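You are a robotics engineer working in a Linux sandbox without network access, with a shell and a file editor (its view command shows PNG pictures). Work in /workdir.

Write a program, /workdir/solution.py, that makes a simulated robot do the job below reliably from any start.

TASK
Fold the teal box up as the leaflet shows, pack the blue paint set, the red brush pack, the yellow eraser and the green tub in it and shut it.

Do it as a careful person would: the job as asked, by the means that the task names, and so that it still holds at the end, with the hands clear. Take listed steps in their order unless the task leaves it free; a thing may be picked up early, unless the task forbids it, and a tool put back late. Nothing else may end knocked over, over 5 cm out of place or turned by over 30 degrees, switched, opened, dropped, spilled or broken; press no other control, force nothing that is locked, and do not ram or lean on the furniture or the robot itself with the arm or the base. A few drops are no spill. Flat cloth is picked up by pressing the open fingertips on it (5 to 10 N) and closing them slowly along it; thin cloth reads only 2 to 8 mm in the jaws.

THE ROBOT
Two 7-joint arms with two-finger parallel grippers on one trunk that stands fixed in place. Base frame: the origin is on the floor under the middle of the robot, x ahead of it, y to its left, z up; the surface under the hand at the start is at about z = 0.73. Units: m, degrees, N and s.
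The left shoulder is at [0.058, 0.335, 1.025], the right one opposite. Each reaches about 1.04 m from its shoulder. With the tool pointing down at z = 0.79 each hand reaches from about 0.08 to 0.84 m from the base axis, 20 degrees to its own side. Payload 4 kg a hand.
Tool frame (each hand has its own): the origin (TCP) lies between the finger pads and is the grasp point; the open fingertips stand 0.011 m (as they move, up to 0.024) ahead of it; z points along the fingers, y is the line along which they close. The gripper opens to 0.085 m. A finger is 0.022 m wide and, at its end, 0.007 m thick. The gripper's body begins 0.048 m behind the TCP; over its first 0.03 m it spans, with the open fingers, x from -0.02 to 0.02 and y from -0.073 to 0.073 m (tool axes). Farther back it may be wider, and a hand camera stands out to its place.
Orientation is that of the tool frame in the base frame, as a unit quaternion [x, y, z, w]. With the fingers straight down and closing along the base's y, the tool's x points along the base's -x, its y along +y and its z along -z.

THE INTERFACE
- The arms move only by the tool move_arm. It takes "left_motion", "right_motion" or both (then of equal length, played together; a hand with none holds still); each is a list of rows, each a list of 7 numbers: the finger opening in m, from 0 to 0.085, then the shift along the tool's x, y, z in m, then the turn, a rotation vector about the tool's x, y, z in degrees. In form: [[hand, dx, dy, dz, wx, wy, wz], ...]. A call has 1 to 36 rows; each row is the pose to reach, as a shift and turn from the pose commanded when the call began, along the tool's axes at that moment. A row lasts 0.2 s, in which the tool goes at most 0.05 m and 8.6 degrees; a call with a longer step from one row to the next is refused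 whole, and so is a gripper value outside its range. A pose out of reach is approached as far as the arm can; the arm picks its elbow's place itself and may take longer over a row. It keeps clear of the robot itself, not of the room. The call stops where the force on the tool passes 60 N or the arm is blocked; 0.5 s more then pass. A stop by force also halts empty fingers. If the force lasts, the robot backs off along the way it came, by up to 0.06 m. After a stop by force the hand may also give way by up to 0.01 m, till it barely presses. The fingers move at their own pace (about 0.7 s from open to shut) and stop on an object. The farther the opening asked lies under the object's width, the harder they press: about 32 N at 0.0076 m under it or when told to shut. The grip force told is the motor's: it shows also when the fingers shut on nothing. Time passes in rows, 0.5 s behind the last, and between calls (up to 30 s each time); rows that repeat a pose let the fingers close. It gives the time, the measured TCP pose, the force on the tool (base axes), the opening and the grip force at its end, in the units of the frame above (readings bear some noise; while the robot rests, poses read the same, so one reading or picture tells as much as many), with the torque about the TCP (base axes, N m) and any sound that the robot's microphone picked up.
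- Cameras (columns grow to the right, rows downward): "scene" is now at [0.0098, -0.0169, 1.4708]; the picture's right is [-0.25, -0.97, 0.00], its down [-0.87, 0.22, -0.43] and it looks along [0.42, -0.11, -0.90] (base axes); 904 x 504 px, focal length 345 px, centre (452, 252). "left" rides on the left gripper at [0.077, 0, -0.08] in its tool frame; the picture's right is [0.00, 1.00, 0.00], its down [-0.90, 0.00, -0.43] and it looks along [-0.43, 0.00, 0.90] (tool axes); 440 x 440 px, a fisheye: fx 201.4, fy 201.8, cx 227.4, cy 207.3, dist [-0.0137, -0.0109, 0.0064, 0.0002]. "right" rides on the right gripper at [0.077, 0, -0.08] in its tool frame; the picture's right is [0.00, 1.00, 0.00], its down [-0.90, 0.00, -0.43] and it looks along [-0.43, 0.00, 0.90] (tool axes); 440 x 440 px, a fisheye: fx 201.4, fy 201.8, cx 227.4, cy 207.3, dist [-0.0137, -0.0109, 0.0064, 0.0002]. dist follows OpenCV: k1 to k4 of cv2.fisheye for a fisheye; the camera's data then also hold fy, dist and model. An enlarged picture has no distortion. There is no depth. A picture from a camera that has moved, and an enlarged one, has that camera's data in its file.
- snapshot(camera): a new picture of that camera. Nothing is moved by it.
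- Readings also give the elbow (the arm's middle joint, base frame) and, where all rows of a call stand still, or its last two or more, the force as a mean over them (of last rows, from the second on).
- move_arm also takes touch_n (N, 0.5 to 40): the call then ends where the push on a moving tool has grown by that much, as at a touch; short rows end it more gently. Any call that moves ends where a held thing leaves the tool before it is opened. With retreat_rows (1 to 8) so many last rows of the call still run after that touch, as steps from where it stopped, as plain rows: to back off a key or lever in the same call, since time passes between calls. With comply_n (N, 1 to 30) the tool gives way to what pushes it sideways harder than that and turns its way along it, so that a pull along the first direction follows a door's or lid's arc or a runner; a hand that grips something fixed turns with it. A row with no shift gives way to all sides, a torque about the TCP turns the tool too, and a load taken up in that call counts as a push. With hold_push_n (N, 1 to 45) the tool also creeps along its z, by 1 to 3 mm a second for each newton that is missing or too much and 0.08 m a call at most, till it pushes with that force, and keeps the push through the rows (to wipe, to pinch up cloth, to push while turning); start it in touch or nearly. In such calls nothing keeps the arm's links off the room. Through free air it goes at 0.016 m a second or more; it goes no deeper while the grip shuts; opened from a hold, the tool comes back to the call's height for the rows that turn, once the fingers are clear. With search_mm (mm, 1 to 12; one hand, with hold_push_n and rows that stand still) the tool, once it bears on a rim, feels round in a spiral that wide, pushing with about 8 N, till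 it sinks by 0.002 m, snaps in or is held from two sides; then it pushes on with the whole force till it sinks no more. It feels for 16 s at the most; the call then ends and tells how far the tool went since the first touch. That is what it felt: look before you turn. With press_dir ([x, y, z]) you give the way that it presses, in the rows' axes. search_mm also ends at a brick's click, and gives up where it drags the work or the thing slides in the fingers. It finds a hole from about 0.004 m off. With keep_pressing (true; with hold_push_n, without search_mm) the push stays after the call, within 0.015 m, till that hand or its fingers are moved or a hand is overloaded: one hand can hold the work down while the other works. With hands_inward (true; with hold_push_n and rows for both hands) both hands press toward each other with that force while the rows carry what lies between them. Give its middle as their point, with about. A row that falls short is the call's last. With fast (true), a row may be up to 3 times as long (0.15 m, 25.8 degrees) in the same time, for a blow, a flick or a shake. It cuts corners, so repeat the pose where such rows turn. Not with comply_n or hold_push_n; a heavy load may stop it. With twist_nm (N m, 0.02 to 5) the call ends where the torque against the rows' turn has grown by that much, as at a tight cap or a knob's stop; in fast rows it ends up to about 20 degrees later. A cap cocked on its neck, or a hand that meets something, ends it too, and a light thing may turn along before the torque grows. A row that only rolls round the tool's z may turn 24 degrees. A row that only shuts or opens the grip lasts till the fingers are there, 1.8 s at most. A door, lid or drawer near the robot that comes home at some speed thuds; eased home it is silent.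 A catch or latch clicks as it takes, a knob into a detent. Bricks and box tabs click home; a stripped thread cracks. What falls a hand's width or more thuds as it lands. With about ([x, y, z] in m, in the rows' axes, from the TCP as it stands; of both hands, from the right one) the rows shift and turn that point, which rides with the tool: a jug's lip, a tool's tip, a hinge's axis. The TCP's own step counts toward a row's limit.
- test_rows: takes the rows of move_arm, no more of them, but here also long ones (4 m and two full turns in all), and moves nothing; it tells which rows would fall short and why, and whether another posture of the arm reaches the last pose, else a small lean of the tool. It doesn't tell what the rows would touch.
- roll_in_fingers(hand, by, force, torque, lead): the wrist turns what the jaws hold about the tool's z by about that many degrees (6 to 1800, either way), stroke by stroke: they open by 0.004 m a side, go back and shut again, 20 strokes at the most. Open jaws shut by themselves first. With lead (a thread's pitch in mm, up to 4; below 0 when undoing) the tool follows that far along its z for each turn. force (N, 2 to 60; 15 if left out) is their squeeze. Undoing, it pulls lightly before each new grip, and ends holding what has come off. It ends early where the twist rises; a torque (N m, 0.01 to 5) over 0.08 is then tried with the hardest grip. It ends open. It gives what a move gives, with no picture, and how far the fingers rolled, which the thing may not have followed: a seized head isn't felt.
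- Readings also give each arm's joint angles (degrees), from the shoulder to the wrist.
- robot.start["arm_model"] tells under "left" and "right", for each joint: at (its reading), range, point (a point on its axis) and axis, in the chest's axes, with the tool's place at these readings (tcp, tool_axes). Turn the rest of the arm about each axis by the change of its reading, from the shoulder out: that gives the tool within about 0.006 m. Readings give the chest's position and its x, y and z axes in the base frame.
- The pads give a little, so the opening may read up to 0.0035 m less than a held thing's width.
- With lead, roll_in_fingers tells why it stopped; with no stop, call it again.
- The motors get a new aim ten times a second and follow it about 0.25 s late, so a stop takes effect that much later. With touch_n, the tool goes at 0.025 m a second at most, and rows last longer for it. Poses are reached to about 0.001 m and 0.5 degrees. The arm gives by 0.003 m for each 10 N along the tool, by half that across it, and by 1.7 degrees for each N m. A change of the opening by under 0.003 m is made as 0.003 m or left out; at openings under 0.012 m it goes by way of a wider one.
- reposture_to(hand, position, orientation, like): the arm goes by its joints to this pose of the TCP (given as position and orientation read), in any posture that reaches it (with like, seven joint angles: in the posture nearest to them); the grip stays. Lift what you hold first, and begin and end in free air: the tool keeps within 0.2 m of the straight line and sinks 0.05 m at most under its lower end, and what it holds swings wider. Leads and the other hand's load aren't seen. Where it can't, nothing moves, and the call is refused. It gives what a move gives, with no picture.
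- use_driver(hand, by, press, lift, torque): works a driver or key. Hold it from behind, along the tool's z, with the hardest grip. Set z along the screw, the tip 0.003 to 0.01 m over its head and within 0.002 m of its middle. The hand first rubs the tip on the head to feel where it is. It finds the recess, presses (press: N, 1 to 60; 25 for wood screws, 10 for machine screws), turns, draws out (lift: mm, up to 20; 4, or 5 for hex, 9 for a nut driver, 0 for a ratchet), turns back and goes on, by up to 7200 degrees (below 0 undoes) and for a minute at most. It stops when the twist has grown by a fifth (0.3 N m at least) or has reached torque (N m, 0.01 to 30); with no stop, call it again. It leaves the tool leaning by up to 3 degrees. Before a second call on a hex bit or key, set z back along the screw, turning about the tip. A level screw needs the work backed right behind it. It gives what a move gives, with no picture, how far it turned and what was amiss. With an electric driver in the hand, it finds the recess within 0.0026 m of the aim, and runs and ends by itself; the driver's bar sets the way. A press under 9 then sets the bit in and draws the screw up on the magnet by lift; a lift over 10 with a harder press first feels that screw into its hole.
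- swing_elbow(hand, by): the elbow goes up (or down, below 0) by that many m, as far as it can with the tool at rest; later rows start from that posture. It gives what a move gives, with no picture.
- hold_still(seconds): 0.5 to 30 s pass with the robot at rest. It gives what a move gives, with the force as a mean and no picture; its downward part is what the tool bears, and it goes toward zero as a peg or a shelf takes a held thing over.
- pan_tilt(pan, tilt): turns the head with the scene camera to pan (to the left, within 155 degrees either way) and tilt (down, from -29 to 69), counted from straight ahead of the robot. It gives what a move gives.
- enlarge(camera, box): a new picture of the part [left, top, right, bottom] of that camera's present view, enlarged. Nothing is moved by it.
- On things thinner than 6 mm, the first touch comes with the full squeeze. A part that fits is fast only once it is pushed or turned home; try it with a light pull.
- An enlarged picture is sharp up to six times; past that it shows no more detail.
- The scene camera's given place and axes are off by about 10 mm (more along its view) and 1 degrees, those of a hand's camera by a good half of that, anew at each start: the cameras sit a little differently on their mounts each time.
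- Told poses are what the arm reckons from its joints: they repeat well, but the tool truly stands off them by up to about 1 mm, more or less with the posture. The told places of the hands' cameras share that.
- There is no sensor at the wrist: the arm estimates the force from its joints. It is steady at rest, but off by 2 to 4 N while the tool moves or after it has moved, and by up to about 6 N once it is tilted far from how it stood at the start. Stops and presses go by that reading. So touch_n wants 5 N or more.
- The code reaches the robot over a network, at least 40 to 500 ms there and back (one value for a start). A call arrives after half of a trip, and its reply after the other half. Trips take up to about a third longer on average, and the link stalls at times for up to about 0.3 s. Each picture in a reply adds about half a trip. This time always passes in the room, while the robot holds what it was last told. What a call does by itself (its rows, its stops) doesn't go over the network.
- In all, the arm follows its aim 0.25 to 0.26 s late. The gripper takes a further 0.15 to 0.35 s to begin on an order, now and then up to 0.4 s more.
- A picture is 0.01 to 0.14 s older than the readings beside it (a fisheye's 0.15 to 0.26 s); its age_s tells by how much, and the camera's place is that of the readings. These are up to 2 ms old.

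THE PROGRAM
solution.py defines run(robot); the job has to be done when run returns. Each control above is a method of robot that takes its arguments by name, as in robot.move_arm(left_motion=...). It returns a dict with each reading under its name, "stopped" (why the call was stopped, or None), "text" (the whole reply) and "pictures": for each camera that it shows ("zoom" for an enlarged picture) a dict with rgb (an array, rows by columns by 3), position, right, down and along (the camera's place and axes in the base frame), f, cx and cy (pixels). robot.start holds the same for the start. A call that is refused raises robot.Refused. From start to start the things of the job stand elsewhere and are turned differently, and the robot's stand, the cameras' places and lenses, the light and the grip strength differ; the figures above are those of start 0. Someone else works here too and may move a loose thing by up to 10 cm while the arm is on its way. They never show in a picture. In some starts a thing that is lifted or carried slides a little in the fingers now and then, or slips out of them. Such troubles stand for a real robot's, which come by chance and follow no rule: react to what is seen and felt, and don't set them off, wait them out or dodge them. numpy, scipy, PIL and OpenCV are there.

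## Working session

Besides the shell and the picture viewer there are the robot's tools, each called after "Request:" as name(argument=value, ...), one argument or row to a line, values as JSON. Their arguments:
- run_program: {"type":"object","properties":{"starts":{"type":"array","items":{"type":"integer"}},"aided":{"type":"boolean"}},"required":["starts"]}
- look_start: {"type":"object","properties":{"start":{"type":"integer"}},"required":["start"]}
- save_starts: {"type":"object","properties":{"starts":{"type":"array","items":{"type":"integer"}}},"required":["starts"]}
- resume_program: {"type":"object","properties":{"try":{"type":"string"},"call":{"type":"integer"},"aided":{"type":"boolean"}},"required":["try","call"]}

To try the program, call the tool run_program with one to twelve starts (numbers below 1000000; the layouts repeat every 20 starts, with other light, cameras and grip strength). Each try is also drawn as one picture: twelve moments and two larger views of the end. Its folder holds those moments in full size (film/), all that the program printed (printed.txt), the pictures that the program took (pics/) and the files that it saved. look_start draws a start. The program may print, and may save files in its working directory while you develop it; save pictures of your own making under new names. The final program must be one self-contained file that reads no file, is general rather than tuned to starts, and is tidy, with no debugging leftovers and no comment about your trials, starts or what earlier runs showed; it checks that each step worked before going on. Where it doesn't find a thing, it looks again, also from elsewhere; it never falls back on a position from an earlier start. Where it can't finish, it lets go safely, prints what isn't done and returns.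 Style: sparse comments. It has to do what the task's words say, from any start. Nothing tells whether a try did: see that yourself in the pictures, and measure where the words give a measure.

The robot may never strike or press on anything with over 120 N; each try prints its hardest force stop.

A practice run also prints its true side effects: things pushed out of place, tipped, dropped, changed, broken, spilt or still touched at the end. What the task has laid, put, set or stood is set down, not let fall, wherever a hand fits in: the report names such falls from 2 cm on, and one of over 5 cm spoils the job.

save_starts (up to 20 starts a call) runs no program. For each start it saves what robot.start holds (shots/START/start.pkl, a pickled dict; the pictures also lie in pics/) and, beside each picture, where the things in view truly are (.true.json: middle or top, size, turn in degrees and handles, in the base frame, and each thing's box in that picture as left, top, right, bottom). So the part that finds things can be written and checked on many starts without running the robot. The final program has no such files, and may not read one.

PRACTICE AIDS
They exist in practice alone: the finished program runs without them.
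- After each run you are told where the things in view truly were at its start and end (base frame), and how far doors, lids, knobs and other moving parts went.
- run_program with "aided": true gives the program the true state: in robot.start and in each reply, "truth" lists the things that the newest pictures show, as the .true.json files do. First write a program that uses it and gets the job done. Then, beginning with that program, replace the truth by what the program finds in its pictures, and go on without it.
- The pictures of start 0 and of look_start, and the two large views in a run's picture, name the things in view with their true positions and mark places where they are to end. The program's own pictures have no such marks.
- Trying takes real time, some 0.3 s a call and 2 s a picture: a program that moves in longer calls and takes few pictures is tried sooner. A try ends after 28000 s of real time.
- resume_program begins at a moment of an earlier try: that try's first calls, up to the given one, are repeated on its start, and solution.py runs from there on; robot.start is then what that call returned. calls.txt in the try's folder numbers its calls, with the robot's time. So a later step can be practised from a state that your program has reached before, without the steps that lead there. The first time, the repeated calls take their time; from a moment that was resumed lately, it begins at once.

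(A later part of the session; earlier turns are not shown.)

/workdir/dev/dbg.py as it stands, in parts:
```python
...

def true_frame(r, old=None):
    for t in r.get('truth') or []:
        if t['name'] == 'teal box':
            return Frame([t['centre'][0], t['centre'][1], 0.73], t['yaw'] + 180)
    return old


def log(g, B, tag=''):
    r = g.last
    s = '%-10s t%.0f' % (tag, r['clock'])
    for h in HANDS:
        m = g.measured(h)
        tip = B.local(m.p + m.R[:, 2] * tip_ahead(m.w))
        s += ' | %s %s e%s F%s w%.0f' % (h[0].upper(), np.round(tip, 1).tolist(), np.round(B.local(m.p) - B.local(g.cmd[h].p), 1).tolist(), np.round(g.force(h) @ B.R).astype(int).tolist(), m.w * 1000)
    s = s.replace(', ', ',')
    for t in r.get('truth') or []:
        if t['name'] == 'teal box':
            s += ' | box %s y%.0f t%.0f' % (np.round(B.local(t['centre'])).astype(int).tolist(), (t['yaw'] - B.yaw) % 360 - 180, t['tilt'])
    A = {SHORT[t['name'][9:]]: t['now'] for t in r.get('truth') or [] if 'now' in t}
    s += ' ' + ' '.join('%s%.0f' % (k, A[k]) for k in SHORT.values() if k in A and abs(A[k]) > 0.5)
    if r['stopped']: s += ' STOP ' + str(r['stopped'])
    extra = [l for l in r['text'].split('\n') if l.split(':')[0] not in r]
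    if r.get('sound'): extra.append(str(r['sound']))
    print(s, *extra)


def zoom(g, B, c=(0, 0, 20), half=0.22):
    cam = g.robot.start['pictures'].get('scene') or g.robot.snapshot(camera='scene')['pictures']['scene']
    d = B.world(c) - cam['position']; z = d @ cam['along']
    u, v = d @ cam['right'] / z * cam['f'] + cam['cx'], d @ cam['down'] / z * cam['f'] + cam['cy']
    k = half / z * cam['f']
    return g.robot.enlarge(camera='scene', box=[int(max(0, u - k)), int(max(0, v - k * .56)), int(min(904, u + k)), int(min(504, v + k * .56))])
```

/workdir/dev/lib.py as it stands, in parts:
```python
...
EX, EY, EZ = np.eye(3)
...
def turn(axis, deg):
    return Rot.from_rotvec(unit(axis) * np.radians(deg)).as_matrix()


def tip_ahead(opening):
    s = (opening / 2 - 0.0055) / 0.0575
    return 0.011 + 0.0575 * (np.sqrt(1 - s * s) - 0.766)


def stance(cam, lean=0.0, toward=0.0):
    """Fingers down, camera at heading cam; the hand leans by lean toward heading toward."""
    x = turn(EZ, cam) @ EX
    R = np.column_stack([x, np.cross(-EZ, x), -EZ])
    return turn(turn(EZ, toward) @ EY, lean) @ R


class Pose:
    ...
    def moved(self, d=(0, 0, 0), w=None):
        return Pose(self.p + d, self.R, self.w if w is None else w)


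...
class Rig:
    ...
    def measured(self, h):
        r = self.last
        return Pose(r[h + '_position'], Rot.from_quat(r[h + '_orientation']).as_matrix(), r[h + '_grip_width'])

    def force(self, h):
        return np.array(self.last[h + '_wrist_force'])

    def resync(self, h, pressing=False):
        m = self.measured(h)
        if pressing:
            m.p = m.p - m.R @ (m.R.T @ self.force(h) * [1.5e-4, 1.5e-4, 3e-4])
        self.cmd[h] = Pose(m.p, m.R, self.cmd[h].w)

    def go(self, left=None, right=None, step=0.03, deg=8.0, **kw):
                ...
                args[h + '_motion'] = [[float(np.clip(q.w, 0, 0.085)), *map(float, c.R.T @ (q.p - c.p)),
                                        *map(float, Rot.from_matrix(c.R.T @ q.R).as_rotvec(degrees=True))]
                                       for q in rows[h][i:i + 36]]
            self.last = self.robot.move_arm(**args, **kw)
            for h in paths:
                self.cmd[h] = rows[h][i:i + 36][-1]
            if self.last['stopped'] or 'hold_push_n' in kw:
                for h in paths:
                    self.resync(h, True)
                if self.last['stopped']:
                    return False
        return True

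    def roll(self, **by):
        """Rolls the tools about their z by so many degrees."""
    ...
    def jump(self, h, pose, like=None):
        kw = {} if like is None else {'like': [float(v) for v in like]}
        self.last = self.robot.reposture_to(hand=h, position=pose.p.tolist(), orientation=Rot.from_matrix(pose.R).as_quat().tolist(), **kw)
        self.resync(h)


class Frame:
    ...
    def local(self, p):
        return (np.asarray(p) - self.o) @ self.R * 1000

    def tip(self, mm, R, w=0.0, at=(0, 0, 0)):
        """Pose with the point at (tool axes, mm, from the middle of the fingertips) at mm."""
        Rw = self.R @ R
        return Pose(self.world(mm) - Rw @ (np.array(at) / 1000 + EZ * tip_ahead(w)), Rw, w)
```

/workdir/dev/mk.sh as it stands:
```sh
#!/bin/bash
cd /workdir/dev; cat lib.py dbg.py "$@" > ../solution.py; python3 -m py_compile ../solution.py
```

Request:
run_program(
  starts=[19],
  aided=true,
)

```text
start 19: the program ran to its end; ended at 49 s after 27 calls; force stops 0; side effects: starter box is still touched; picture: runs/004_start19/film.png
truly, at the start (base frame, m): teal box middle [0.52, -0.163, 0.731], turned -179.0 degrees; blue paint set middle [0.593, 0.257, 0.752], turned -56.0 degrees; teal box inside top [0.52, -0.165, 0.733], turned -179.0 degrees; red brush pack middle [0.665, 0.307, 0.751], turned -56.0 degrees; yellow eraser middle [0.489, 0.236, 0.751], turned -56.0 degrees; green tub middle [0.537, 0.167, 0.76], turned -56.0 degrees; teal box right side middle [0.412, -0.165, 0.731], turned to -0.0 degrees (shut 90.0, open 0.0); teal box right front ear middle [0.411, -0.053, 0.731], turned to -0.0 degrees (shut 90.0, open 0.0); starter goods board middle [0.583, 0.25, 0.736], turned -56.0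 degrees; teal box front wall middle [0.518, -0.051, 0.731], turned to -0.0 degrees (shut 90.0, open 0.0); teal box wall top middle [0.517, -0.022, 0.731], turned to -0.0 degrees (shut 90.0, open 0.0); teal box inner wall middle [0.516, 0.006, 0.731], turned to -0.0 degrees (shut 90.0, open 0.0); teal box right back ear middle [0.415, -0.277, 0.731], turned to 0.0 degrees (shut 90.0, open 0.0); teal box back wall middle [0.522, -0.276, 0.731], turned to -0.0 degrees (shut 90.0, open 0.0); teal box left side middle [0.627, -0.161, 0.731], turned to -0.0 degrees (shut 90.0, open 0.0); teal box left front ear middle [0.625, -0.049, 0.731], turned to -0.0 degrees (shut 90.0, open 0.0)
truly, at the end (base frame, m): teal box middle [0.52, -0.163, 0.731], turned -179.0 degrees; blue paint set middle [0.593, 0.257, 0.752], turned -56.0 degrees; teal box inside top [0.52, -0.165, 0.733], turned -179.0 degrees; red brush pack middle [0.665, 0.307, 0.751], turned -56.0 degrees; yellow eraser middle [0.489, 0.236, 0.751], turned -56.0 degrees; green tub middle [0.537, 0.167, 0.76], turned -56.0 degrees; teal box front wall middle [0.518, -0.051, 0.732], turned to 0.0 degrees (shut 90.0, open 0.0); teal box right side middle [0.413, -0.166, 0.732], turned to 0.1 degrees (shut 90.0, open 0.0); teal box wall top middle [0.517, -0.022, 0.732], turned to -0.0 degrees (shut 90.0, open 0.0); teal box right front ear middle [0.411, -0.053, 0.732], turned to 0.0 degrees (shut 90.0, open 0.0); teal box right back ear middle [0.415, -0.277, 0.732], turned to 0.0 degrees (shut 90.0, open 0.0); teal box inner wall middle [0.516, 0.006, 0.732], turned to -0.0 degrees (shut 90.0, open 0.0); teal box left side middle [0.627, -0.161, 0.731], turned to -0.0 degrees (shut 90.0, open 0.0); teal box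 left front ear middle [0.625, -0.049, 0.732], turned to 0.0 degrees (shut 90.0, open 0.0); teal box back wall middle [0.522, -0.276, 0.731], turned to -0.0 degrees (shut 90.0, open 0.0); teal box right lid wing middle [0.428, -0.388, 0.731], turned to 0.0 degrees (shut 90.0, open 0.0)
truly, parts that move: teal box right side turns from 90 (shut) to 0 (open) degrees: -0 at the start, -0 to 0.1 on the way, 0.1 at the end; teal box right front ear turns from 90 (shut) to 0 (open) degrees: -0 at the start, -0 to -0 on the way, 0 at the end; teal box front wall turns from 90 (shut) to 0 (open) degrees: -0 at the start, -0 to -0 on the way, 0 at the end; teal box wall top turns from 90 (shut) to 0 (open) degrees: -0 at the start, -0 to -0 on the way, -0 at the end; teal box inner wall turns from 90 (shut) to 0 (open) degrees: -0 at the start, -0 to -0 on the way, -0 at the end; teal box right back ear turns from 90 (shut) to 0 (open) degrees: 0 at the start, 0 to 0 on the way, 0 at the end; teal box back wall turns from 90 (shut) to 0 (open) degrees: -0 at the start, -0 to -0 on the way, -0 at the end; teal box left side turns from 90 (shut) to 0 (open) degrees: -0 at the start, -0 to -0 on the way, -0 at the end
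0.2,-0.0,-1.0] F[1,0,-2] w0 | box [0, 0, 1] y0 t0  STOP stopped in row 8 (left hand): the force on the tool changed by as much as was asked; the commanded pose now lies on the row's line, as far along as the tool got
pressL     t27 | L [-30.0,40.2,8.5] e[0.0,-0.2,1.2] F[0,-1,2] w0 | R [-145.9,-29.2,4.9] e[-0.2,-0.0,-1.0] F[1,-1,-2] w0 | box [0, -1, 1] y0 t0 
x-142.0    t28 | L [-30.0,40.2,8.4] e[0.0,-0.2,1.1] F[0,-2,3] w0 | R [-142.6,-29.9,2.5] e[-0.5,0.0,-1.1] F[1,-1,-2] w0 | box [0, -1, 1] y0 t0 
x-140.5    t28 | L [-30.1,40.2,8.4] e[0.0,-0.2,1.1] F[0,-2,3] w0 | R [-141.1,-29.7,2.5] e[-0.6,0.2,-1.1] F[1,-1,-2] w0 | box [0, -1, 1] y0 t0 
x-139.5    t29 | L [-30.0,40.2,8.5] e[0.0,-0.2,1.1] F[0,-2,2] w0 | R [-140.1,-29.6,2.5] e[-0.5,0.3,-1.1] F[0,-1,-2] w0 | box [0, -1, 1] y0 t0 
x-138.5    t30 | L [-30.0,40.2,8.4] e[0.1,-0.2,1.1] F[0,-2,3] w0 | R [-139.4,-30.4,2.8] e[-0.8,-0.5,-0.8] F[-1,0,-2] w0 | box [0, 0, 1] y0 t0 
a3         t31 | L [-29.9,40.3,8.4] e[0.1,-0.1,1.1] F[0,-2,3] w0 | R [-137.6,-30.3,5.1] e[0.9,-0.3,-1.1] F[0,0,-3] w0 | box [0, 0, 1] y0 t0 
a6         t32 | L [-29.9,40.3,8.4] e[0.1,-0.1,1.1] F[0,-2,3] w0 | R [-138.6,-30.5,7.7] e[-0.3,-0.6,-1.1] F[0,1,-3] w0 | box [0, 0, 1] y0 t0 
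a10        t32 | L [-29.9,40.3,8.4] e[0.1,-0.1,1.1] F[0,-2,3] w0 | R [-137.5,-30.3,10.9] e[0.3,-0.3,-1.4] F[0,0,-4] w0 | box [0, 0, 1] y0 t0 
a20        t34 | L [-29.9,40.3,8.4] e[0.1,-0.1,1.1] F[0,-2,3] w0 | R [-135.3,-30.1,19.8] e[0.2,-0.2,-0.9] F[0,1,-3] w0 | box [0, 0, 1] y0 t0 
a30        t35 | L [-29.9,40.3,8.4] e[0.1,-0.1,1.1] F[0,-2,3] w0 | R [-131.8,-30.0,27.2] e[0.0,-0.0,-1.4] F[-1,0,-3] w0 | box [0, 0, 1] y0 t0 
a45        t36 | L [-29.9,40.3,8.4] e[0.1,-0.1,1.1] F[0,-2,3] w0 | R [-121.1,-29.7,35.9] e[0.2,0.3,-0.4] F[-1,-1,-4] w0 | box [0, 0, 1] y0 t0 
a60        t38 | L [-29.9,40.3,8.4] e[0.1,-0.1,1.1] F[0,-2,3] w0 | R [-109.6,-29.9,39.9] e[0.2,0.1,-0.5] F[-3,-1,-3] w0 | box [0, 0, 1] y0 t0 
a75        t39 | L [-29.9,40.3,8.4] e[0.1,-0.1,1.1] F[0,-2,3] w0 | R [-99.3,-29.6,40.1] e[-0.6,0.3,-0.9] F[-1,-1,-2] w0 | box [0, 0, 1] y0 t0 
a90        t41 | L [-29.9,40.3,8.4] e[0.1,-0.1,1.1] F[0,-2,3] w0 | R [-88.9,-29.9,37.4] e[-0.3,0.0,-1.2] F[-1,0,-2] w0 | box [0, 0, 1] y0 t0 
back       t44 | L [-29.9,40.3,8.4] e[0.1,-0.1,1.1] F[0,-2,3] w0 | R [-139.8,-30.0,37.6] e[0.2,-0.1,-1.0] F[-1,0,-2] w0 | box [0, 0, 1] y0 t0 
wait       t49 | L [-29.9,40.3,8.4] e[0.1,-0.1,1.1] F[0,-2,3] w0 | R [-139.9,-30.0,37.5] e[0.1,-0.1,-1.1] F[-1,0,-2] w0 | box [0, 0, 1] y0 t0
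```

```bash
cd /workdir; grep -E "joint angles|^above|^touch|^up|allow" runs/004_start19/printed.txt | cut -c1-330; python3 -c "
import cv2,glob,numpy as np
f=sorted(glob.glob('runs/004_start19/pics/*zoom.png'))
cv2.imwrite('tmp/a.png',cv2.imread(f[0]))"
```

```text
left_joint angles: [1.7, 31.3, -26.6, 98.6, -28.4, 40.9, -94.4]
right_joint angles: [-11.4, 15.8, -34.8, 91.2, 9.2, 75.9, 155.5]
left_joint angles: [1.7, 31.3, -26.6, 98.6, -28.4, 40.9, -94.4]
right_joint angles: [-13.8, 10.9, -26.0, 116.7, -12.5, 51.2, -92.8]
above      t21 | L [-30.5,40.0,14.7] e[-0.4,0.1,-0.3] F[0,0,0] w0 | R [-146.9,-29.2,15.1] e[-1.7,0.7,0.0] F[-1,0,-3] w0 | box [0, 0, 1] y0 t0 
touchR     t23 | L [-30.2,40.3,15.2] e[-0.2,0.3,0.2] F[1,1,0] w0 | R [-145.6,-29.1,2.4] e[0.1,0.1,-0.5] F[1,0,-2] w0 | box [0, 0, 1] y0 t0  STOP stopped in row 8 (right hand): the force on the tool changed by as much as was asked; the commanded pose now lies on the row's line, as far along as the tool got
left_joint angles: [15.1, 56.0, -26.8, 94.8, -30.6, 16.8, -90.1]
right_joint angles: [-7.5, 39.5, -21.6, 130.0, -8.3, 10.6, -90.0]
right joints allow a turn about the tool's z of: [150.0, -350.0]
up         t24 | L [-30.2,40.3,15.2] e[-0.2,0.3,0.2] F[1,1,0] w0 | R [-146.1,-29.2,5.0] e[-0.4,-0.0,-0.9] F[1,-1,-2] w0 | box [0, 0, 1] y0 t0 
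touchL     t26 | L [-30.2,40.3,8.5] e[-0.1,-0.1,0.2] F[-1,-1,1] w0 | R [-145.9,-29.2,4.9] e[-0.2,-0.0,-1.0] F[1,0,-2] w0 | box [0, 0, 1] y0 t0  STOP stopped in row 8 (left hand): the force on the tool changed by as much as was asked; the commanded pose now lies on the row's line, as far along as the tool got
```

View /workdir/tmp/a.png

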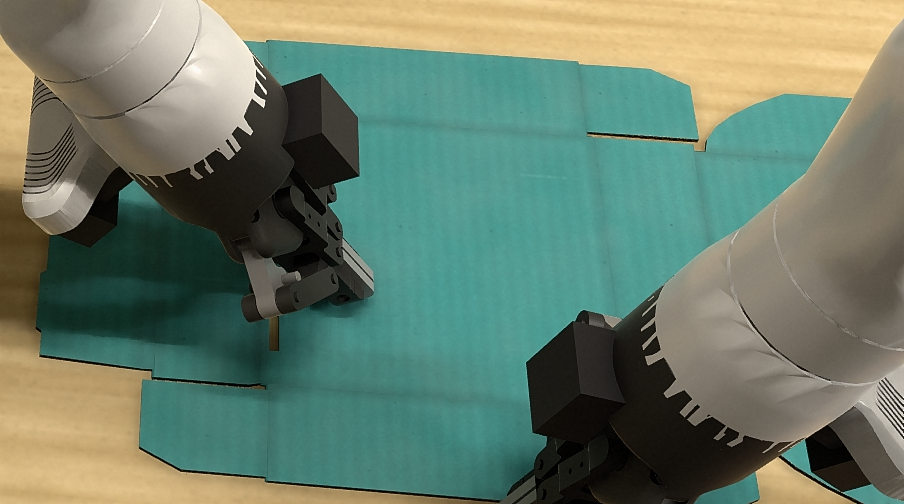

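```bash
cd /workdir/dev; python3 - <<'EOF'
s=open('dbg.py').read()
s=s.replace("    print(s, *extra)","    note(s, *extra)")
s=s.replace("def true_frame","def note(*a):\n    with open('log.txt', 'a') as f: print(*a, file=f)\n\n\ndef true_frame")
s=s.replace("if r['stopped']: s += ' STOP ' + str(r['stopped'])","if r['stopped']: s += ' STOP ' + str(r['stopped'])[:90]")
s=s.replace("if l.split(':')[0] not in r]","if l.split(':')[0] not in r and not l.startswith('stopped') and 'times; it has' not in l]")
open('dbg.py','w').write(s)
s=open('lib.py').read()
s=s.replace("self.resync(h, True)","self.resync(h, 'hold_push_n' in kw)")
open('lib.py','w').write(s)
EOF
cat > e1.py <<'EOF'


def run(robot):
    g = Rig(robot); B = true_frame(robot.start)
    RL = stance(90, 35, 90); RR = stance(-90, 0, -90)
    g.go(left=g.cmd['left'].moved(w=0), right=g.cmd['right'].moved((0, -0.1, 0), w=0))
    g.jump('left', B.tip([-30, 150, 200], RL), [0, 40, 0, 90, 0, 60, -100])
    g.jump('right', B.tip([-145, -30, 200], RR), [0, 40, 0, 90, 0, 60, -100])
    g.go(left=[B.tip([-30, 40, 60], RL), B.tip([-30, 40, 15], RL)], right=[B.tip([-145, -30, 60], RR), B.tip([-145, -30, 10], RR)])
    log(g, B, 'above')
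    g.go(right=B.tip([-145, -30, -5], RR), step=0.002, touch_n=6); log(g, B, 'touchR')
    g.go(right=g.cmd['right'].moved((0, 0, .003))); log(g, B, 'up')
    g.go(left=B.tip([-30, 40, -5], RL), step=0.002, touch_n=10); log(g, B, 'touchL')
    g.go(left=g.cmd['left'].moved((0, 0, -.004))); log(g, B, 'pressL')
    zoom(g, B)
    z0 = 0.2
    for x in (-142, -140, -139, -138, -137, -136):
        g.go(right=B.tip([x, -30, z0], RR)); log(g, B, 'x%.1f' % x)
    L = 47.5
    for a in (3, 6, 10, 20, 30, 45, 60, 75, 90):
        r = L if a <= 30 else L - (a - 30) / 4
        g.go(right=B.tip([-81.5 - 7 - r * np.cos(np.radians(a)), -30, z0 + r * np.sin(np.radians(a))], RR), step=0.003); log(g, B, 'a%d' % a)
        if a in (30, 90): zoom(g, B)
    g.go(right=B.tip([-140, -30, z0 + 35], RR), step=0.005); log(g, B, 'back')
    g.last = robot.hold_still(seconds=5); log(g, B, 'wait')
    zoom(g, B)
EOF
./mk.sh e1.py; cat > ../last.sh <<'EOF'
#!/bin/bash
d=$(ls -d /workdir/runs/*/ | tail -${2:-1} | head -1); echo $d; cut -c1-${1:-260} $d/log.txt
EOF
chmod +x ../last.sh
```

```text
(no output)
```

Request:
run_program(
  starts=[19],
  aided=true,
)

```text
start 19: the program ran to its end; ended at 52 s after 29 calls; force stops 0; side effects: starter box is still touched; picture: runs/005_start19/film.png
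truly, at the start (base frame, m): teal box middle [0.52, -0.163, 0.731], turned -179.0 degrees; blue paint set middle [0.593, 0.257, 0.752], turned -56.0 degrees; teal box inside top [0.52, -0.165, 0.733], turned -179.0 degrees; red brush pack middle [0.665, 0.307, 0.751], turned -56.0 degrees; yellow eraser middle [0.489, 0.236, 0.751], turned -56.0 degrees; green tub middle [0.537, 0.167, 0.76], turned -56.0 degrees; teal box right side middle [0.412, -0.165, 0.731], turned to -0.0 degrees (shut 90.0, open 0.0); teal box right front ear middle [0.411, -0.053, 0.731], turned to -0.0 degrees (shut 90.0, open 0.0); starter goods board middle [0.583, 0.25, 0.736], turned -56.0 degrees; teal box front wall middle [0.518, -0.051, 0.731], turned to -0.0 degrees (shut 90.0, open 0.0); teal box wall top middle [0.517, -0.022, 0.731], turned to -0.0 degrees (shut 90.0, open 0.0); teal box inner wall middle [0.516, 0.006, 0.731], turned to -0.0 degrees (shut 90.0, open 0.0); teal box right back ear middle [0.415, -0.277, 0.731], turned to 0.0 degrees (shut 90.0, open 0.0); teal box back wall middle [0.522, -0.276, 0.731], turned to -0.0 degrees (shut 90.0, open 0.0); teal box left side middle [0.627, -0.161, 0.731], turned to -0.0 degrees (shut 90.0, open 0.0); teal box left front ear middle [0.625, -0.049, 0.731], turned to -0.0 degrees (shut 90.0, open 0.0)
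truly, at the end (base frame, m): teal box middle [0.52, -0.164, 0.731], turned -179.0 degrees; blue paint set middle [0.593, 0.257, 0.752], turned -56.0 degrees; teal box inside top [0.52, -0.165, 0.733], turned -179.0 degrees; red brush pack middle [0.665, 0.307, 0.751], turned -56.0 degrees; yellow eraser middle [0.489, 0.236, 0.751], turned -56.0 degrees; green tub middle [0.537, 0.167, 0.76], turned -56.0 degrees; teal box front wall middle [0.518, -0.051, 0.731], turned to 0.0 degrees (shut 90.0, open 0.0); teal box right side middle [0.413, -0.166, 0.731], turned to 0.0 degrees (shut 90.0, open 0.0); teal box wall top middle [0.517, -0.023, 0.732], turned to -0.0 degrees (shut 90.0, open 0.0); teal box right front ear middle [0.411, -0.053, 0.732], turned to 0.0 degrees (shut 90.0, open 0.0); teal box right back ear middle [0.415, -0.277, 0.732], turned to 0.0 degrees (shut 90.0, open 0.0); teal box inner wall middle [0.517, 0.006, 0.732], turned to -0.0 degrees (shut 90.0, open 0.0); teal box left side middle [0.627, -0.162, 0.731], turned to -0.0 degrees (shut 90.0, open 0.0); teal box left front ear middle [0.625, -0.049, 0.732], turned to 0.0 degrees (shut 90.0, open 0.0); teal box back wall middle [0.522, -0.276, 0.731], turned to 0.0 degrees (shut 90.0, open 0.0); teal box right lid wing middle [0.427, -0.388, 0.731], turned to 0.0 degrees (shut 90.0, open 0.0)
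truly, parts that move: teal box right side turns from 90 (shut) to 0 (open) degrees: -0 at the start, -0 to -0 on the way, 0 at the end; teal box right front ear turns from 90 (shut) to 0 (open) degrees: -0 at the start, -0 to -0 on the way, 0 at the end; teal box front wall turns from 90 (shut) to 0 (open) degrees: -0 at the start, -0 to -0 on the way, 0 at the end; teal box wall top turns from 90 (shut) to 0 (open) degrees: -0 at the start, -0 to -0 on the way, -0 at the end; teal box inner wall turns from 90 (shut) to 0 (open) degrees: -0 at the start, -0 to -0 on the way, -0 at the end; teal box right back ear turns from 90 (shut) to 0 (open) degrees: 0 at the start, 0 to 0 on the way, 0 at the end; teal box back wall turns from 90 (shut) to 0 (open) degrees: -0 at the start, -0 to -0 on the way, 0 at the end; teal box left side turns from 90 (shut) to 0 (open) degrees: -0 at the start, -0 to -0 on the way, -0 at the end
```

```bash
cd /workdir; ./last.sh
```

```text
/workdir/runs/005_start19/
above      t22 | L [-29.4,38.7,15.7] e[0.6,-1.3,0.7] F[0,-1,0] w0 | R [-144.8,-30.2,9.2] e[0.2,-0.3,-0.8] F[0,1,-1] w0 | box [0, 0, 1] y0 t0 
touchR     t24 | L [-29.6,39.1,15.7] e[0.3,-0.8,0.7] F[-1,0,0] w0 | R [-144.2,-30.1,-0.6] e[0.0,0.0,0.0] F[0,0,1] w0 | box [0, 0, 1] y0 t0  STOP stopped in row 7 (right hand): the force on the tool changed by as much as was asked; the 
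up         t25 | L [-29.5,39.1,15.7] e[0.4,-0.9,0.7] F[-1,0,0] w0 | R [-144.4,-30.0,2.9] e[-0.3,0.0,0.5] F[-1,0,-1] w0 | box [0, 0, 1] y0 t0 
touchL     t27 | L [-29.3,39.4,8.7] e[0.0,0.0,0.0] F[0,1,1] w0 | R [-144.7,-30.1,2.4] e[-0.5,-0.1,0.0] F[-1,-1,-1] w0 | box [0, -1, 1] y0 t0  STOP stopped in row 8 (left hand): the force on the tool changed by as much as was asked; the c
pressL     t28 | L [-29.3,39.1,8.6] e[-0.0,-0.2,3.8] F[-1,2,7] w0 | R [-144.6,-30.1,2.4] e[-0.5,-0.1,0.0] F[0,-1,-1] w0 | box [0, -1, 1] y0 t0 
x-142.0    t29 | L [-29.3,39.1,8.6] e[-0.0,-0.2,3.8] F[-1,2,7] w0 | R [-142.7,-30.0,0.3] e[-0.6,-0.0,0.1] F[-1,0,-2] w0 | box [0, -1, 1] y0 t0 
x-140.0    t30 | L [-29.3,39.1,8.6] e[-0.0,-0.2,3.8] F[-1,2,7] w0 | R [-141.0,-29.6,0.6] e[-0.9,0.4,0.4] F[-1,-1,-2] w0 | box [0, -1, 1] y0 t0 
x-139.0    t30 | L [-29.4,39.1,8.6] e[-0.0,-0.2,3.8] F[-1,2,7] w0 | R [-139.8,-30.4,0.3] e[-0.8,-0.5,0.1] F[-1,-1,-2] w0 | box [0, -1, 1] y0 t0 
x-138.0    t31 | L [-29.3,39.1,8.6] e[-0.0,-0.2,3.8] F[-1,2,7] w0 | R [-139.3,-30.2,0.5] e[-1.2,-0.3,0.3] F[-1,-1,-1] w0 | box [0, -1, 1] y0 t0 
x-137.0    t32 | L [-29.3,39.1,8.6] e[-0.0,-0.2,3.8] F[-1,2,7] w0 | R [-138.8,-30.2,0.7] e[-1.7,-0.2,0.5] F[-3,-1,1] w0 | box [0, -1, 1] y0 t0 
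x-136.0    t33 | L [-29.3,39.1,8.6] e[-0.0,-0.2,3.8] F[-1,2,7] w0 | R [-137.7,-29.9,1.8] e[-1.6,0.1,1.6] F[-3,-1,3] w0 | box [0, -1, 1] y0 t0 
a3         t33 | L [-29.3,39.1,8.6] e[-0.0,-0.2,3.8] F[-1,3,8] w0 | R [-136.2,-29.5,3.0] e[-0.3,0.5,0.3] F[-1,0,0] w0 | box [0, -1, 1] y0 t0 
a6         t34 | L [-29.3,39.1,8.6] e[-0.0,-0.2,3.8] F[-1,3,8] w0 | R [-136.6,-29.7,5.1] e[-0.9,0.3,-0.1] F[-2,0,-2] w0 | box [0, -1, 1] y0 t0 
a10        t35 | L [-29.4,39.0,8.6] e[-0.0,-0.3,3.8] F[-1,2,7] w0 | R [-135.8,-29.7,8.7] e[-0.6,0.3,0.3] F[-1,0,-3] w0 | box [0, -1, 1] y0 t0 
a20        t36 | L [-29.3,39.0,8.6] e[-0.0,-0.3,3.8] F[-1,3,7] w0 | R [-133.3,-30.3,16.2] e[-0.2,-0.4,-0.2] F[-2,0,-2] w0 | box [0, -1, 1] y0 t0 
a30        t38 | L [-29.3,39.0,8.6] e[-0.0,-0.3,3.8] F[-1,3,8] w0 | R [-129.7,-30.1,24.0] e[-0.1,-0.1,0.1] F[0,-1,-2] w0 | box [0, -1, 1] y0 t0 
a45        t39 | L [-29.2,39.0,8.6] e[0.1,-0.3,3.8] F[-1,3,8] w0 | R [-119.6,-29.6,31.8] e[-0.2,0.3,0.7] F[-1,0,-1] w0 | box [0, -1, 1] y0 t0 
a60        t40 | L [-29.2,39.0,8.6] e[0.1,-0.3,3.8] F[-1,3,7] w0 | R [-109.1,-29.6,34.6] e[-0.5,0.4,-0.2] F[-2,0,0] w0 | box [0, -1, 1] y0 t0 
a75        t42 | L [-29.2,39.0,8.6] e[0.1,-0.3,3.8] F[-1,2,8] w0 | R [-98.4,-29.8,35.2] e[-0.5,0.2,-0.0] F[-2,-1,0] w0 | box [0, -1, 1] y0 t0 
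a90        t43 | L [-29.2,39.0,8.6] e[0.1,-0.3,3.8] F[-1,3,7] w0 | R [-88.9,-29.9,33.2] e[-0.3,0.0,0.5] F[-2,0,-1] w0 | box [0, -1, 1] y0 t0 
back       t46 | L [-29.3,39.0,8.5] e[0.1,-0.3,3.7] F[-1,2,8] w0 | R [-140.4,-29.6,35.1] e[-0.4,0.3,-0.1] F[1,0,0] w0 | box [0, -1, 1] y0 t0 
wait       t52 | L [-29.2,38.9,8.6] e[0.1,-0.4,3.8] F[-1,2,7] w0 | R [-140.4,-29.6,35.0] e[-0.4,0.3,-0.2] F[1,0,0] w0 | box [0, -1, 1] y0 t0 
```

```bash
cd /workdir/dev; cat > e2.py <<'EOF'


def run(robot):
    g = Rig(robot); B = true_frame(robot.start)
    RL = stance(90, 35, 90); RR = stance(-90, 0, -90)
    g.go(left=g.cmd['left'].moved(w=0), right=g.cmd['right'].moved((0, -0.1, 0), w=0.04))
    g.jump('right', B.tip([-160, -30, 200], RR, 0.04), [0, 40, 0, 90, 0, 60, -100])
    w = 0.04
    for lean, to in ((0, 180), (10, 180), (20, 180), (30, 180), (45, 180), (10, -90), (20, -90), (35, -90)):
        R = stance(-90, lean, to)
        at = [0, 20 * np.sign(-R[0, 1]), 0] if to == 180 else [11, 0, 0]
        g.go(right=[g.cmd['right'].moved((0, 0, .01)), B.tip([-160, -30, 20], R, w, at), B.tip([-160, -30, 9], R, w, at)])
        g.go(right=B.tip([-160, -30, -5], R, w, at), step=0.002, touch_n=6)
        m = g.measured('right')
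        note(lean, to, 'pad edge z', np.round(B.local(m.p + m.R @ (np.array(at) / 1000 + EZ * tip_ahead(w))), 1), m.w, g.force('right'), g.last['stopped'] is not None)
    # side view of the right hand by the scene camera
    R = stance(-90, 0, 0)
    for R in (stance(-90, 60, 0) , turn(EY, -35) @ turn(EX, 90) @ stance(180) ):
        pass
    g.go(right=B.tip([-160, -30, 250], stance(-90, 30, -90), w))
    g.go(right=B.tip([-200, 50, 400], stance(-90, 80, -90), w))
    robot.snapshot(camera='scene')
    zoom(g, B, (-200, 20, 400), 0.08)
    zoom(g, B, (-200, -60, 400), 0.2)
    g.go(right=g.cmd['right'].moved(w=0))
    zoom(g, B, (-200, 20, 400), 0.08)
    g.roll(right=50)
    zoom(g, B, (-200, -60, 400), 0.2)
    zoom(g, B, (-200, 20, 400), 0.08)
EOF
./mk.sh e2.py
```

```text
(no output)
```

Request:
run_program(
  starts=[19],
  aided=true,
)

```text
start 19: the program ran to its end; ended at 51 s after 28 calls; force stops 0; side effects: none; picture: runs/006_start19/film.png
truly, at the start (base frame, m): teal box middle [0.52, -0.163, 0.731], turned -179.0 degrees; blue paint set middle [0.593, 0.257, 0.752], turned -56.0 degrees; teal box inside top [0.52, -0.165, 0.733], turned -179.0 degrees; red brush pack middle [0.665, 0.307, 0.751], turned -56.0 degrees; yellow eraser middle [0.489, 0.236, 0.751], turned -56.0 degrees; green tub middle [0.537, 0.167, 0.76], turned -56.0 degrees; teal box right side middle [0.412, -0.165, 0.731], turned to -0.0 degrees (shut 90.0, open 0.0); teal box right front ear middle [0.411, -0.053, 0.731], turned to -0.0 degrees (shut 90.0, open 0.0); starter goods board middle [0.583, 0.25, 0.736], turned -56.0 degrees; teal box front wall middle [0.518, -0.051, 0.731], turned to -0.0 degrees (shut 90.0, open 0.0); teal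 box wall top middle [0.517, -0.022, 0.731], turned to -0.0 degrees (shut 90.0, open 0.0); teal box inner wall middle [0.516, 0.006, 0.731], turned to -0.0 degrees (shut 90.0, open 0.0); teal box right back ear middle [0.415, -0.277, 0.731], turned to 0.0 degrees (shut 90.0, open 0.0); teal box back wall middle [0.522, -0.276, 0.731], turned to -0.0 degrees (shut 90.0, open 0.0); teal box left side middle [0.627, -0.161, 0.731], turned to -0.0 degrees (shut 90.0, open 0.0); teal box left front ear middle [0.625, -0.049, 0.731], turned to -0.0 degrees (shut 90.0, open 0.0)
truly, at the end (base frame, m): teal box middle [0.521, -0.164, 0.732], turned -179.0 degrees; blue paint set middle [0.593, 0.257, 0.752], turned -56.0 degrees; teal box inside top [0.521, -0.165, 0.733], turned -179.0 degrees; red brush pack middle [0.665, 0.307, 0.751], turned -56.0 degrees; yellow eraser middle [0.489, 0.236, 0.751], turned -56.0 degrees; green tub middle [0.537, 0.167, 0.76], turned -56.0 degrees; starter goods board middle [0.583, 0.25, 0.736], turned -56.0 degrees; teal box right side middle [0.414, -0.165, 0.732], turned to -0.0 degrees (shut 90.0, open 0.0); teal box right front ear middle [0.412, -0.053, 0.732], turned to 0.0 degrees (shut 90.0, open 0.0); teal box right back ear middle [0.416, -0.277, 0.732], turned to 0.0 degrees (shut 90.0, open 0.0)
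truly, parts that move: teal box right side turns from 90 (shut) to 0 (open) degrees: -0 at the start, -0 to -0 on the way, -0 at the end; teal box right front ear turns from 90 (shut) to 0 (open) degrees: -0 at the start, -0 to -0 on the way, 0 at the end; teal box front wall turns from 90 (shut) to 0 (open) degrees: -0 at the start, -0 to -0 on the way, -0 at the end; teal box wall top turns from 90 (shut) to 0 (open) degrees: -0 at the start, -0 to -0 on the way, -0 at the end; teal box inner wall turns from 90 (shut) to 0 (open) degrees: -0 at the start, -0 to -0 on the way, -0 at the end; teal box right back ear turns from 90 (shut) to 0 (open) degrees: 0 at the start, 0 to 0 on the way, 0 at the end; teal box back wall turns from 90 (shut) to 0 (open) degrees: -0 at the start, -0 to -0 on the way, -0 at the end; teal box left side turns from 90 (shut) to 0 (open) degrees: -0 at the start, -0 to -0 on the way, -0 at the end
```

```bash
cd /workdir; ./last.sh; cat > sheet.py <<'EOF'
import cv2,glob,sys,numpy as np
# usage: sheet.py pattern [cols] [scale] [run index from the end] [slice]
pat=sys.argv[1]; cols=int(sys.argv[2]) if len(sys.argv)>2 else 2; sc=float(sys.argv[3]) if len(sys.argv)>3 else 0.7
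k=sys.argv[4] if len(sys.argv)>4 else '1'
d=sorted(glob.glob('/workdir/runs/*/'),key=lambda s:int(s.split('/')[-2].split('_')[0]))[-int(k)] if k.isdigit() and len(k)<3 else glob.glob('/workdir/runs/'+k+'*/')[0]
f=sorted(glob.glob(d+pat))
if len(sys.argv)>5: f=eval('f['+sys.argv[5]+']') if ':' in sys.argv[5] else [f[int(i)] for i in sys.argv[5].split(',')]
ims=[]
for p in f:
    im=cv2.imread(p); im=cv2.resize(im,None,fx=sc,fy=sc,interpolation=cv2.INTER_AREA)
    cv2.putText(im,p.split('/')[-1][:-4],(4,14),0,.5,(0,0,255),1); ims.append(im)
H=max(i.shape[0] for i in ims); W=max(i.shape[1] for i in ims)
o=np.zeros((H*((len(ims)+cols-1)//cols),W*cols,3),np.uint8)
for i,im in enumerate(ims): o[i//cols*H:i//cols*H+im.shape[0],i%cols*W:i%cols*W+im.shape[1]]=im
cv2.imwrite('/workdir/tmp/a.png',o); print(d,len(ims),o.shape)
EOF
python3 sheet.py 'pics/*zoom.png' 2 0.8
```

```text
/workdir/runs/006_start19/
0 180 pad edge z [-159.8  -30.6    2.1] 0.0405 [0.8 0.2 0.6] True
10 180 pad edge z [-160.   -29.1    0.6] 0.0405 [-0.5 -0.8  0.3] True
20 180 pad edge z [-160.6  -29.8    1.3] 0.0405 [-1.9 -0.6  0.7] True
30 180 pad edge z [-161.1  -30.6    1.5] 0.0405 [-0.6 -1.4 -2.7] True
45 180 pad edge z [-166.8  -30.5    1.6] 0.0405 [-0.8  0.4 -2.4] True
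10 -90 pad edge z [-159.3  -29.2   -0.3] 0.0405 [-1.4  0.6 -1.7] True
20 -90 pad edge z [-160.4  -30.6   -0.5] 0.0405 [ 0.6  0.1 -0.3] True
35 -90 pad edge z [-1.595e+02 -2.970e+01  1.000e-01] 0.0405 [-0.8 -0.3 -2.3] True
/workdir/runs/006_start19/ 5 (1209, 1446, 3)
```

View /workdir/tmp/a.png

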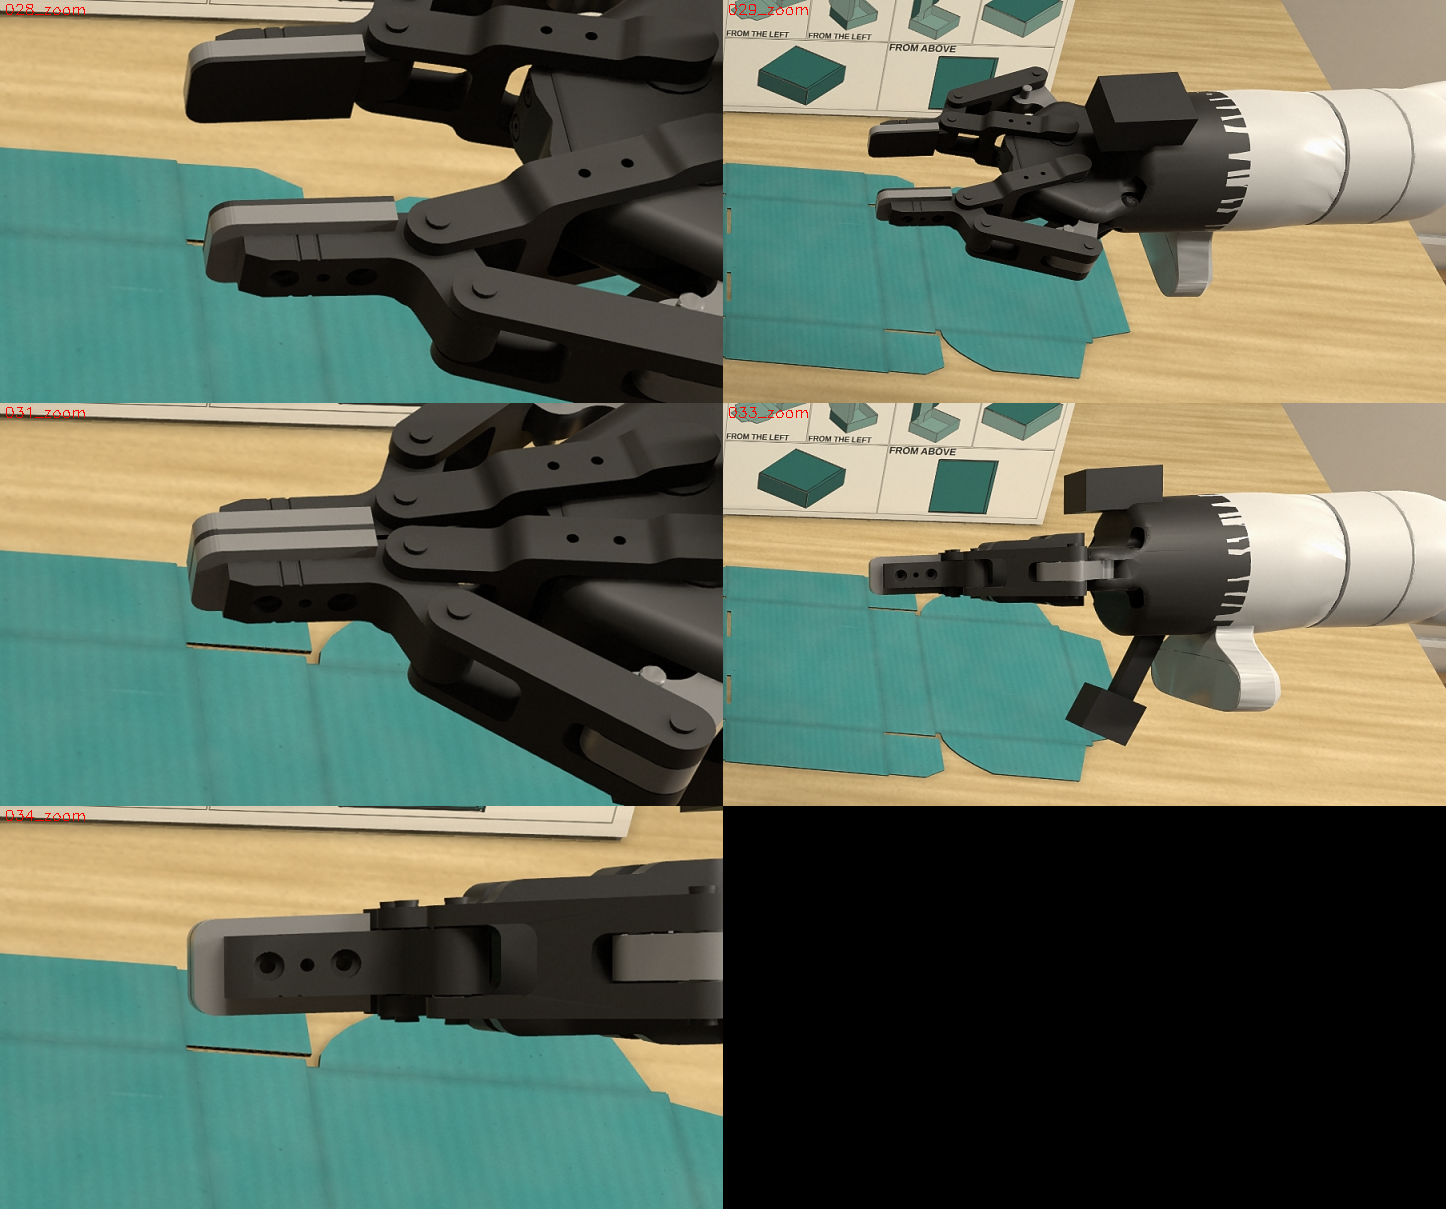

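```bash
cd /workdir/dev; cat > e1.py <<'EOF'


def run(robot):
    g = Rig(robot); B = true_frame(robot.start)
    RL = stance(90, 35, 90); RR = stance(-90, 5, 180); w = 0.07
    at = [0, 35 * np.sign(-RR[0, 1]), 0]
    P = lambda x, z: B.tip([x, -30, z], RR, w, at)
    g.go(left=g.cmd['left'].moved(w=0), right=g.cmd['right'].moved((0, -0.1, 0), w=w))
    g.jump('left', B.tip([-30, 150, 200], RL), [0, 40, 0, 90, 0, 60, -100])
    g.jump('right', P(-138, 200), [0, 40, 0, 90, 0, 60, -100])
    g.go(left=[B.tip([-30, 50, 60], RL), B.tip([-30, 50, 15], RL)], right=[P(-138, 60), P(-138, 10)])
    g.go(right=P(-138, -5), step=0.002, touch_n=6); log(g, B, 'touchR')
    g.go(left=B.tip([-30, 50, -5], RL), step=0.002, touch_n=10)
    g.go(left=g.cmd['left'].moved((0, 0, -.005))); log(g, B, 'pressL')
    zoom(g, B)
    z0 = 0.3
    for x in (-134, -132, -131, -130, -129):
        g.go(right=P(x, z0)); log(g, B, 'x%.1f' % x)
    L = 47.5
    for a in (3, 6, 10, 20, 30, 45, 60, 75, 90):
        r = L if a <= 30 else L - (a - 30) / 4
        g.go(right=P(-81.5 - r * np.cos(np.radians(a)), z0 + r * np.sin(np.radians(a))), step=0.003); log(g, B, 'a%d' % a)
        if a in (30, 90): zoom(g, B)
    g.go(right=P(-140, 35), step=0.005); log(g, B, 'back')
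    g.last = robot.hold_still(seconds=5); log(g, B, 'wait')
    zoom(g, B)
EOF
./mk.sh e1.py
```

```text
(no output)
```

Request:
run_program(
  starts=[19],
  aided=true,
)

```text
start 19: the program ran to its end; ended at 50 s after 27 calls; force stops 0; side effects: starter box is still touched; picture: runs/007_start19/film.png
truly, at the start (base frame, m): teal box middle [0.52, -0.163, 0.731], turned -179.0 degrees; blue paint set middle [0.593, 0.257, 0.752], turned -56.0 degrees; teal box inside top [0.52, -0.165, 0.733], turned -179.0 degrees; red brush pack middle [0.665, 0.307, 0.751], turned -56.0 degrees; yellow eraser middle [0.489, 0.236, 0.751], turned -56.0 degrees; green tub middle [0.537, 0.167, 0.76], turned -56.0 degrees; teal box right side middle [0.412, -0.165, 0.731], turned to -0.0 degrees (shut 90.0, open 0.0); teal box right front ear middle [0.411, -0.053, 0.731], turned to -0.0 degrees (shut 90.0, open 0.0); starter goods board middle [0.583, 0.25, 0.736], turned -56.0 degrees; teal box front wall middle [0.518, -0.051, 0.731], turned to -0.0 degrees (shut 90.0, open 0.0); teal box wall top middle [0.517, -0.022, 0.731], turned to -0.0 degrees (shut 90.0, open 0.0); teal box inner wall middle [0.516, 0.006, 0.731], turned to -0.0 degrees (shut 90.0, open 0.0); teal box right back ear middle [0.415, -0.277, 0.731], turned to 0.0 degrees (shut 90.0, open 0.0); teal box back wall middle [0.522, -0.276, 0.731], turned to -0.0 degrees (shut 90.0, open 0.0); teal box left side middle [0.627, -0.161, 0.731], turned to -0.0 degrees (shut 90.0, open 0.0); teal box left front ear middle [0.625, -0.049, 0.731], turned to -0.0 degrees (shut 90.0, open 0.0)
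truly, at the end (base frame, m): teal box middle [0.522, -0.164, 0.731], turned -178.0 degrees; blue paint set middle [0.593, 0.257, 0.752], turned -56.0 degrees; teal box inside top [0.522, -0.166, 0.733], turned -178.0 degrees; red brush pack middle [0.665, 0.307, 0.751], turned -56.0 degrees; yellow eraser middle [0.489, 0.236, 0.751], turned -56.0 degrees; green tub middle [0.537, 0.167, 0.76], turned -56.0 degrees; teal box right side middle [0.415, -0.167, 0.732], turned to 1.1 degrees (shut 90.0, open 0.0); teal box front wall middle [0.519, -0.052, 0.732], turned to 0.0 degrees (shut 90.0, open 0.0); teal box wall top middle [0.518, -0.023, 0.732], turned to -0.0 degrees (shut 90.0, open 0.0); teal box right front ear middle [0.412, -0.054, 0.732], turned to 0.0 degrees (shut 90.0, open 0.0); teal box right back ear middle [0.418, -0.279, 0.732], turned to 0.0 degrees (shut 90.0, open 0.0); teal box inner wall middle [0.517, 0.006, 0.732], turned to -0.0 degrees (shut 90.0, open 0.0); teal box back wall middle [0.525, -0.276, 0.731], turned to -0.0 degrees (shut 90.0, open 0.0); teal box left front ear middle [0.626, -0.048, 0.732], turned to 0.0 degrees (shut 90.0, open 0.0); teal box left side middle [0.629, -0.161, 0.732], turned to 0.0 degrees (shut 90.0, open 0.0); teal box right lid wing middle [0.432, -0.389, 0.732], turned to 0.0 degrees (shut 90.0, open 0.0)
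truly, parts that move: teal box right side turns from 90 (shut) to 0 (open) degrees: -0 at the start, -0 to 2.4 on the way, 1.1 at the end; teal box right front ear turns from 90 (shut) to 0 (open) degrees: -0 at the start, -0 to -0 on the way, 0 at the end; teal box front wall turns from 90 (shut) to 0 (open) degrees: -0 at the start, -0 to -0 on the way, 0 at the end; teal box wall top turns from 90 (shut) to 0 (open) degrees: -0 at the start, -0 to -0 on the way, -0 at the end; teal box inner wall turns from 90 (shut) to 0 (open) degrees: -0 at the start, -0 to -0 on the way, -0 at the end; teal box right back ear turns from 90 (shut) to 0 (open) degrees: 0 at the start, 0 to 0 on the way, 0 at the end; teal box back wall turns from 90 (shut) to 0 (open) degrees: -0 at the start, -0 to -0 on the way, -0 at the end; teal box left side turns from 90 (shut) to 0 (open) degrees: -0 at the start, -0 to -0 on the way, 0 at the end
```

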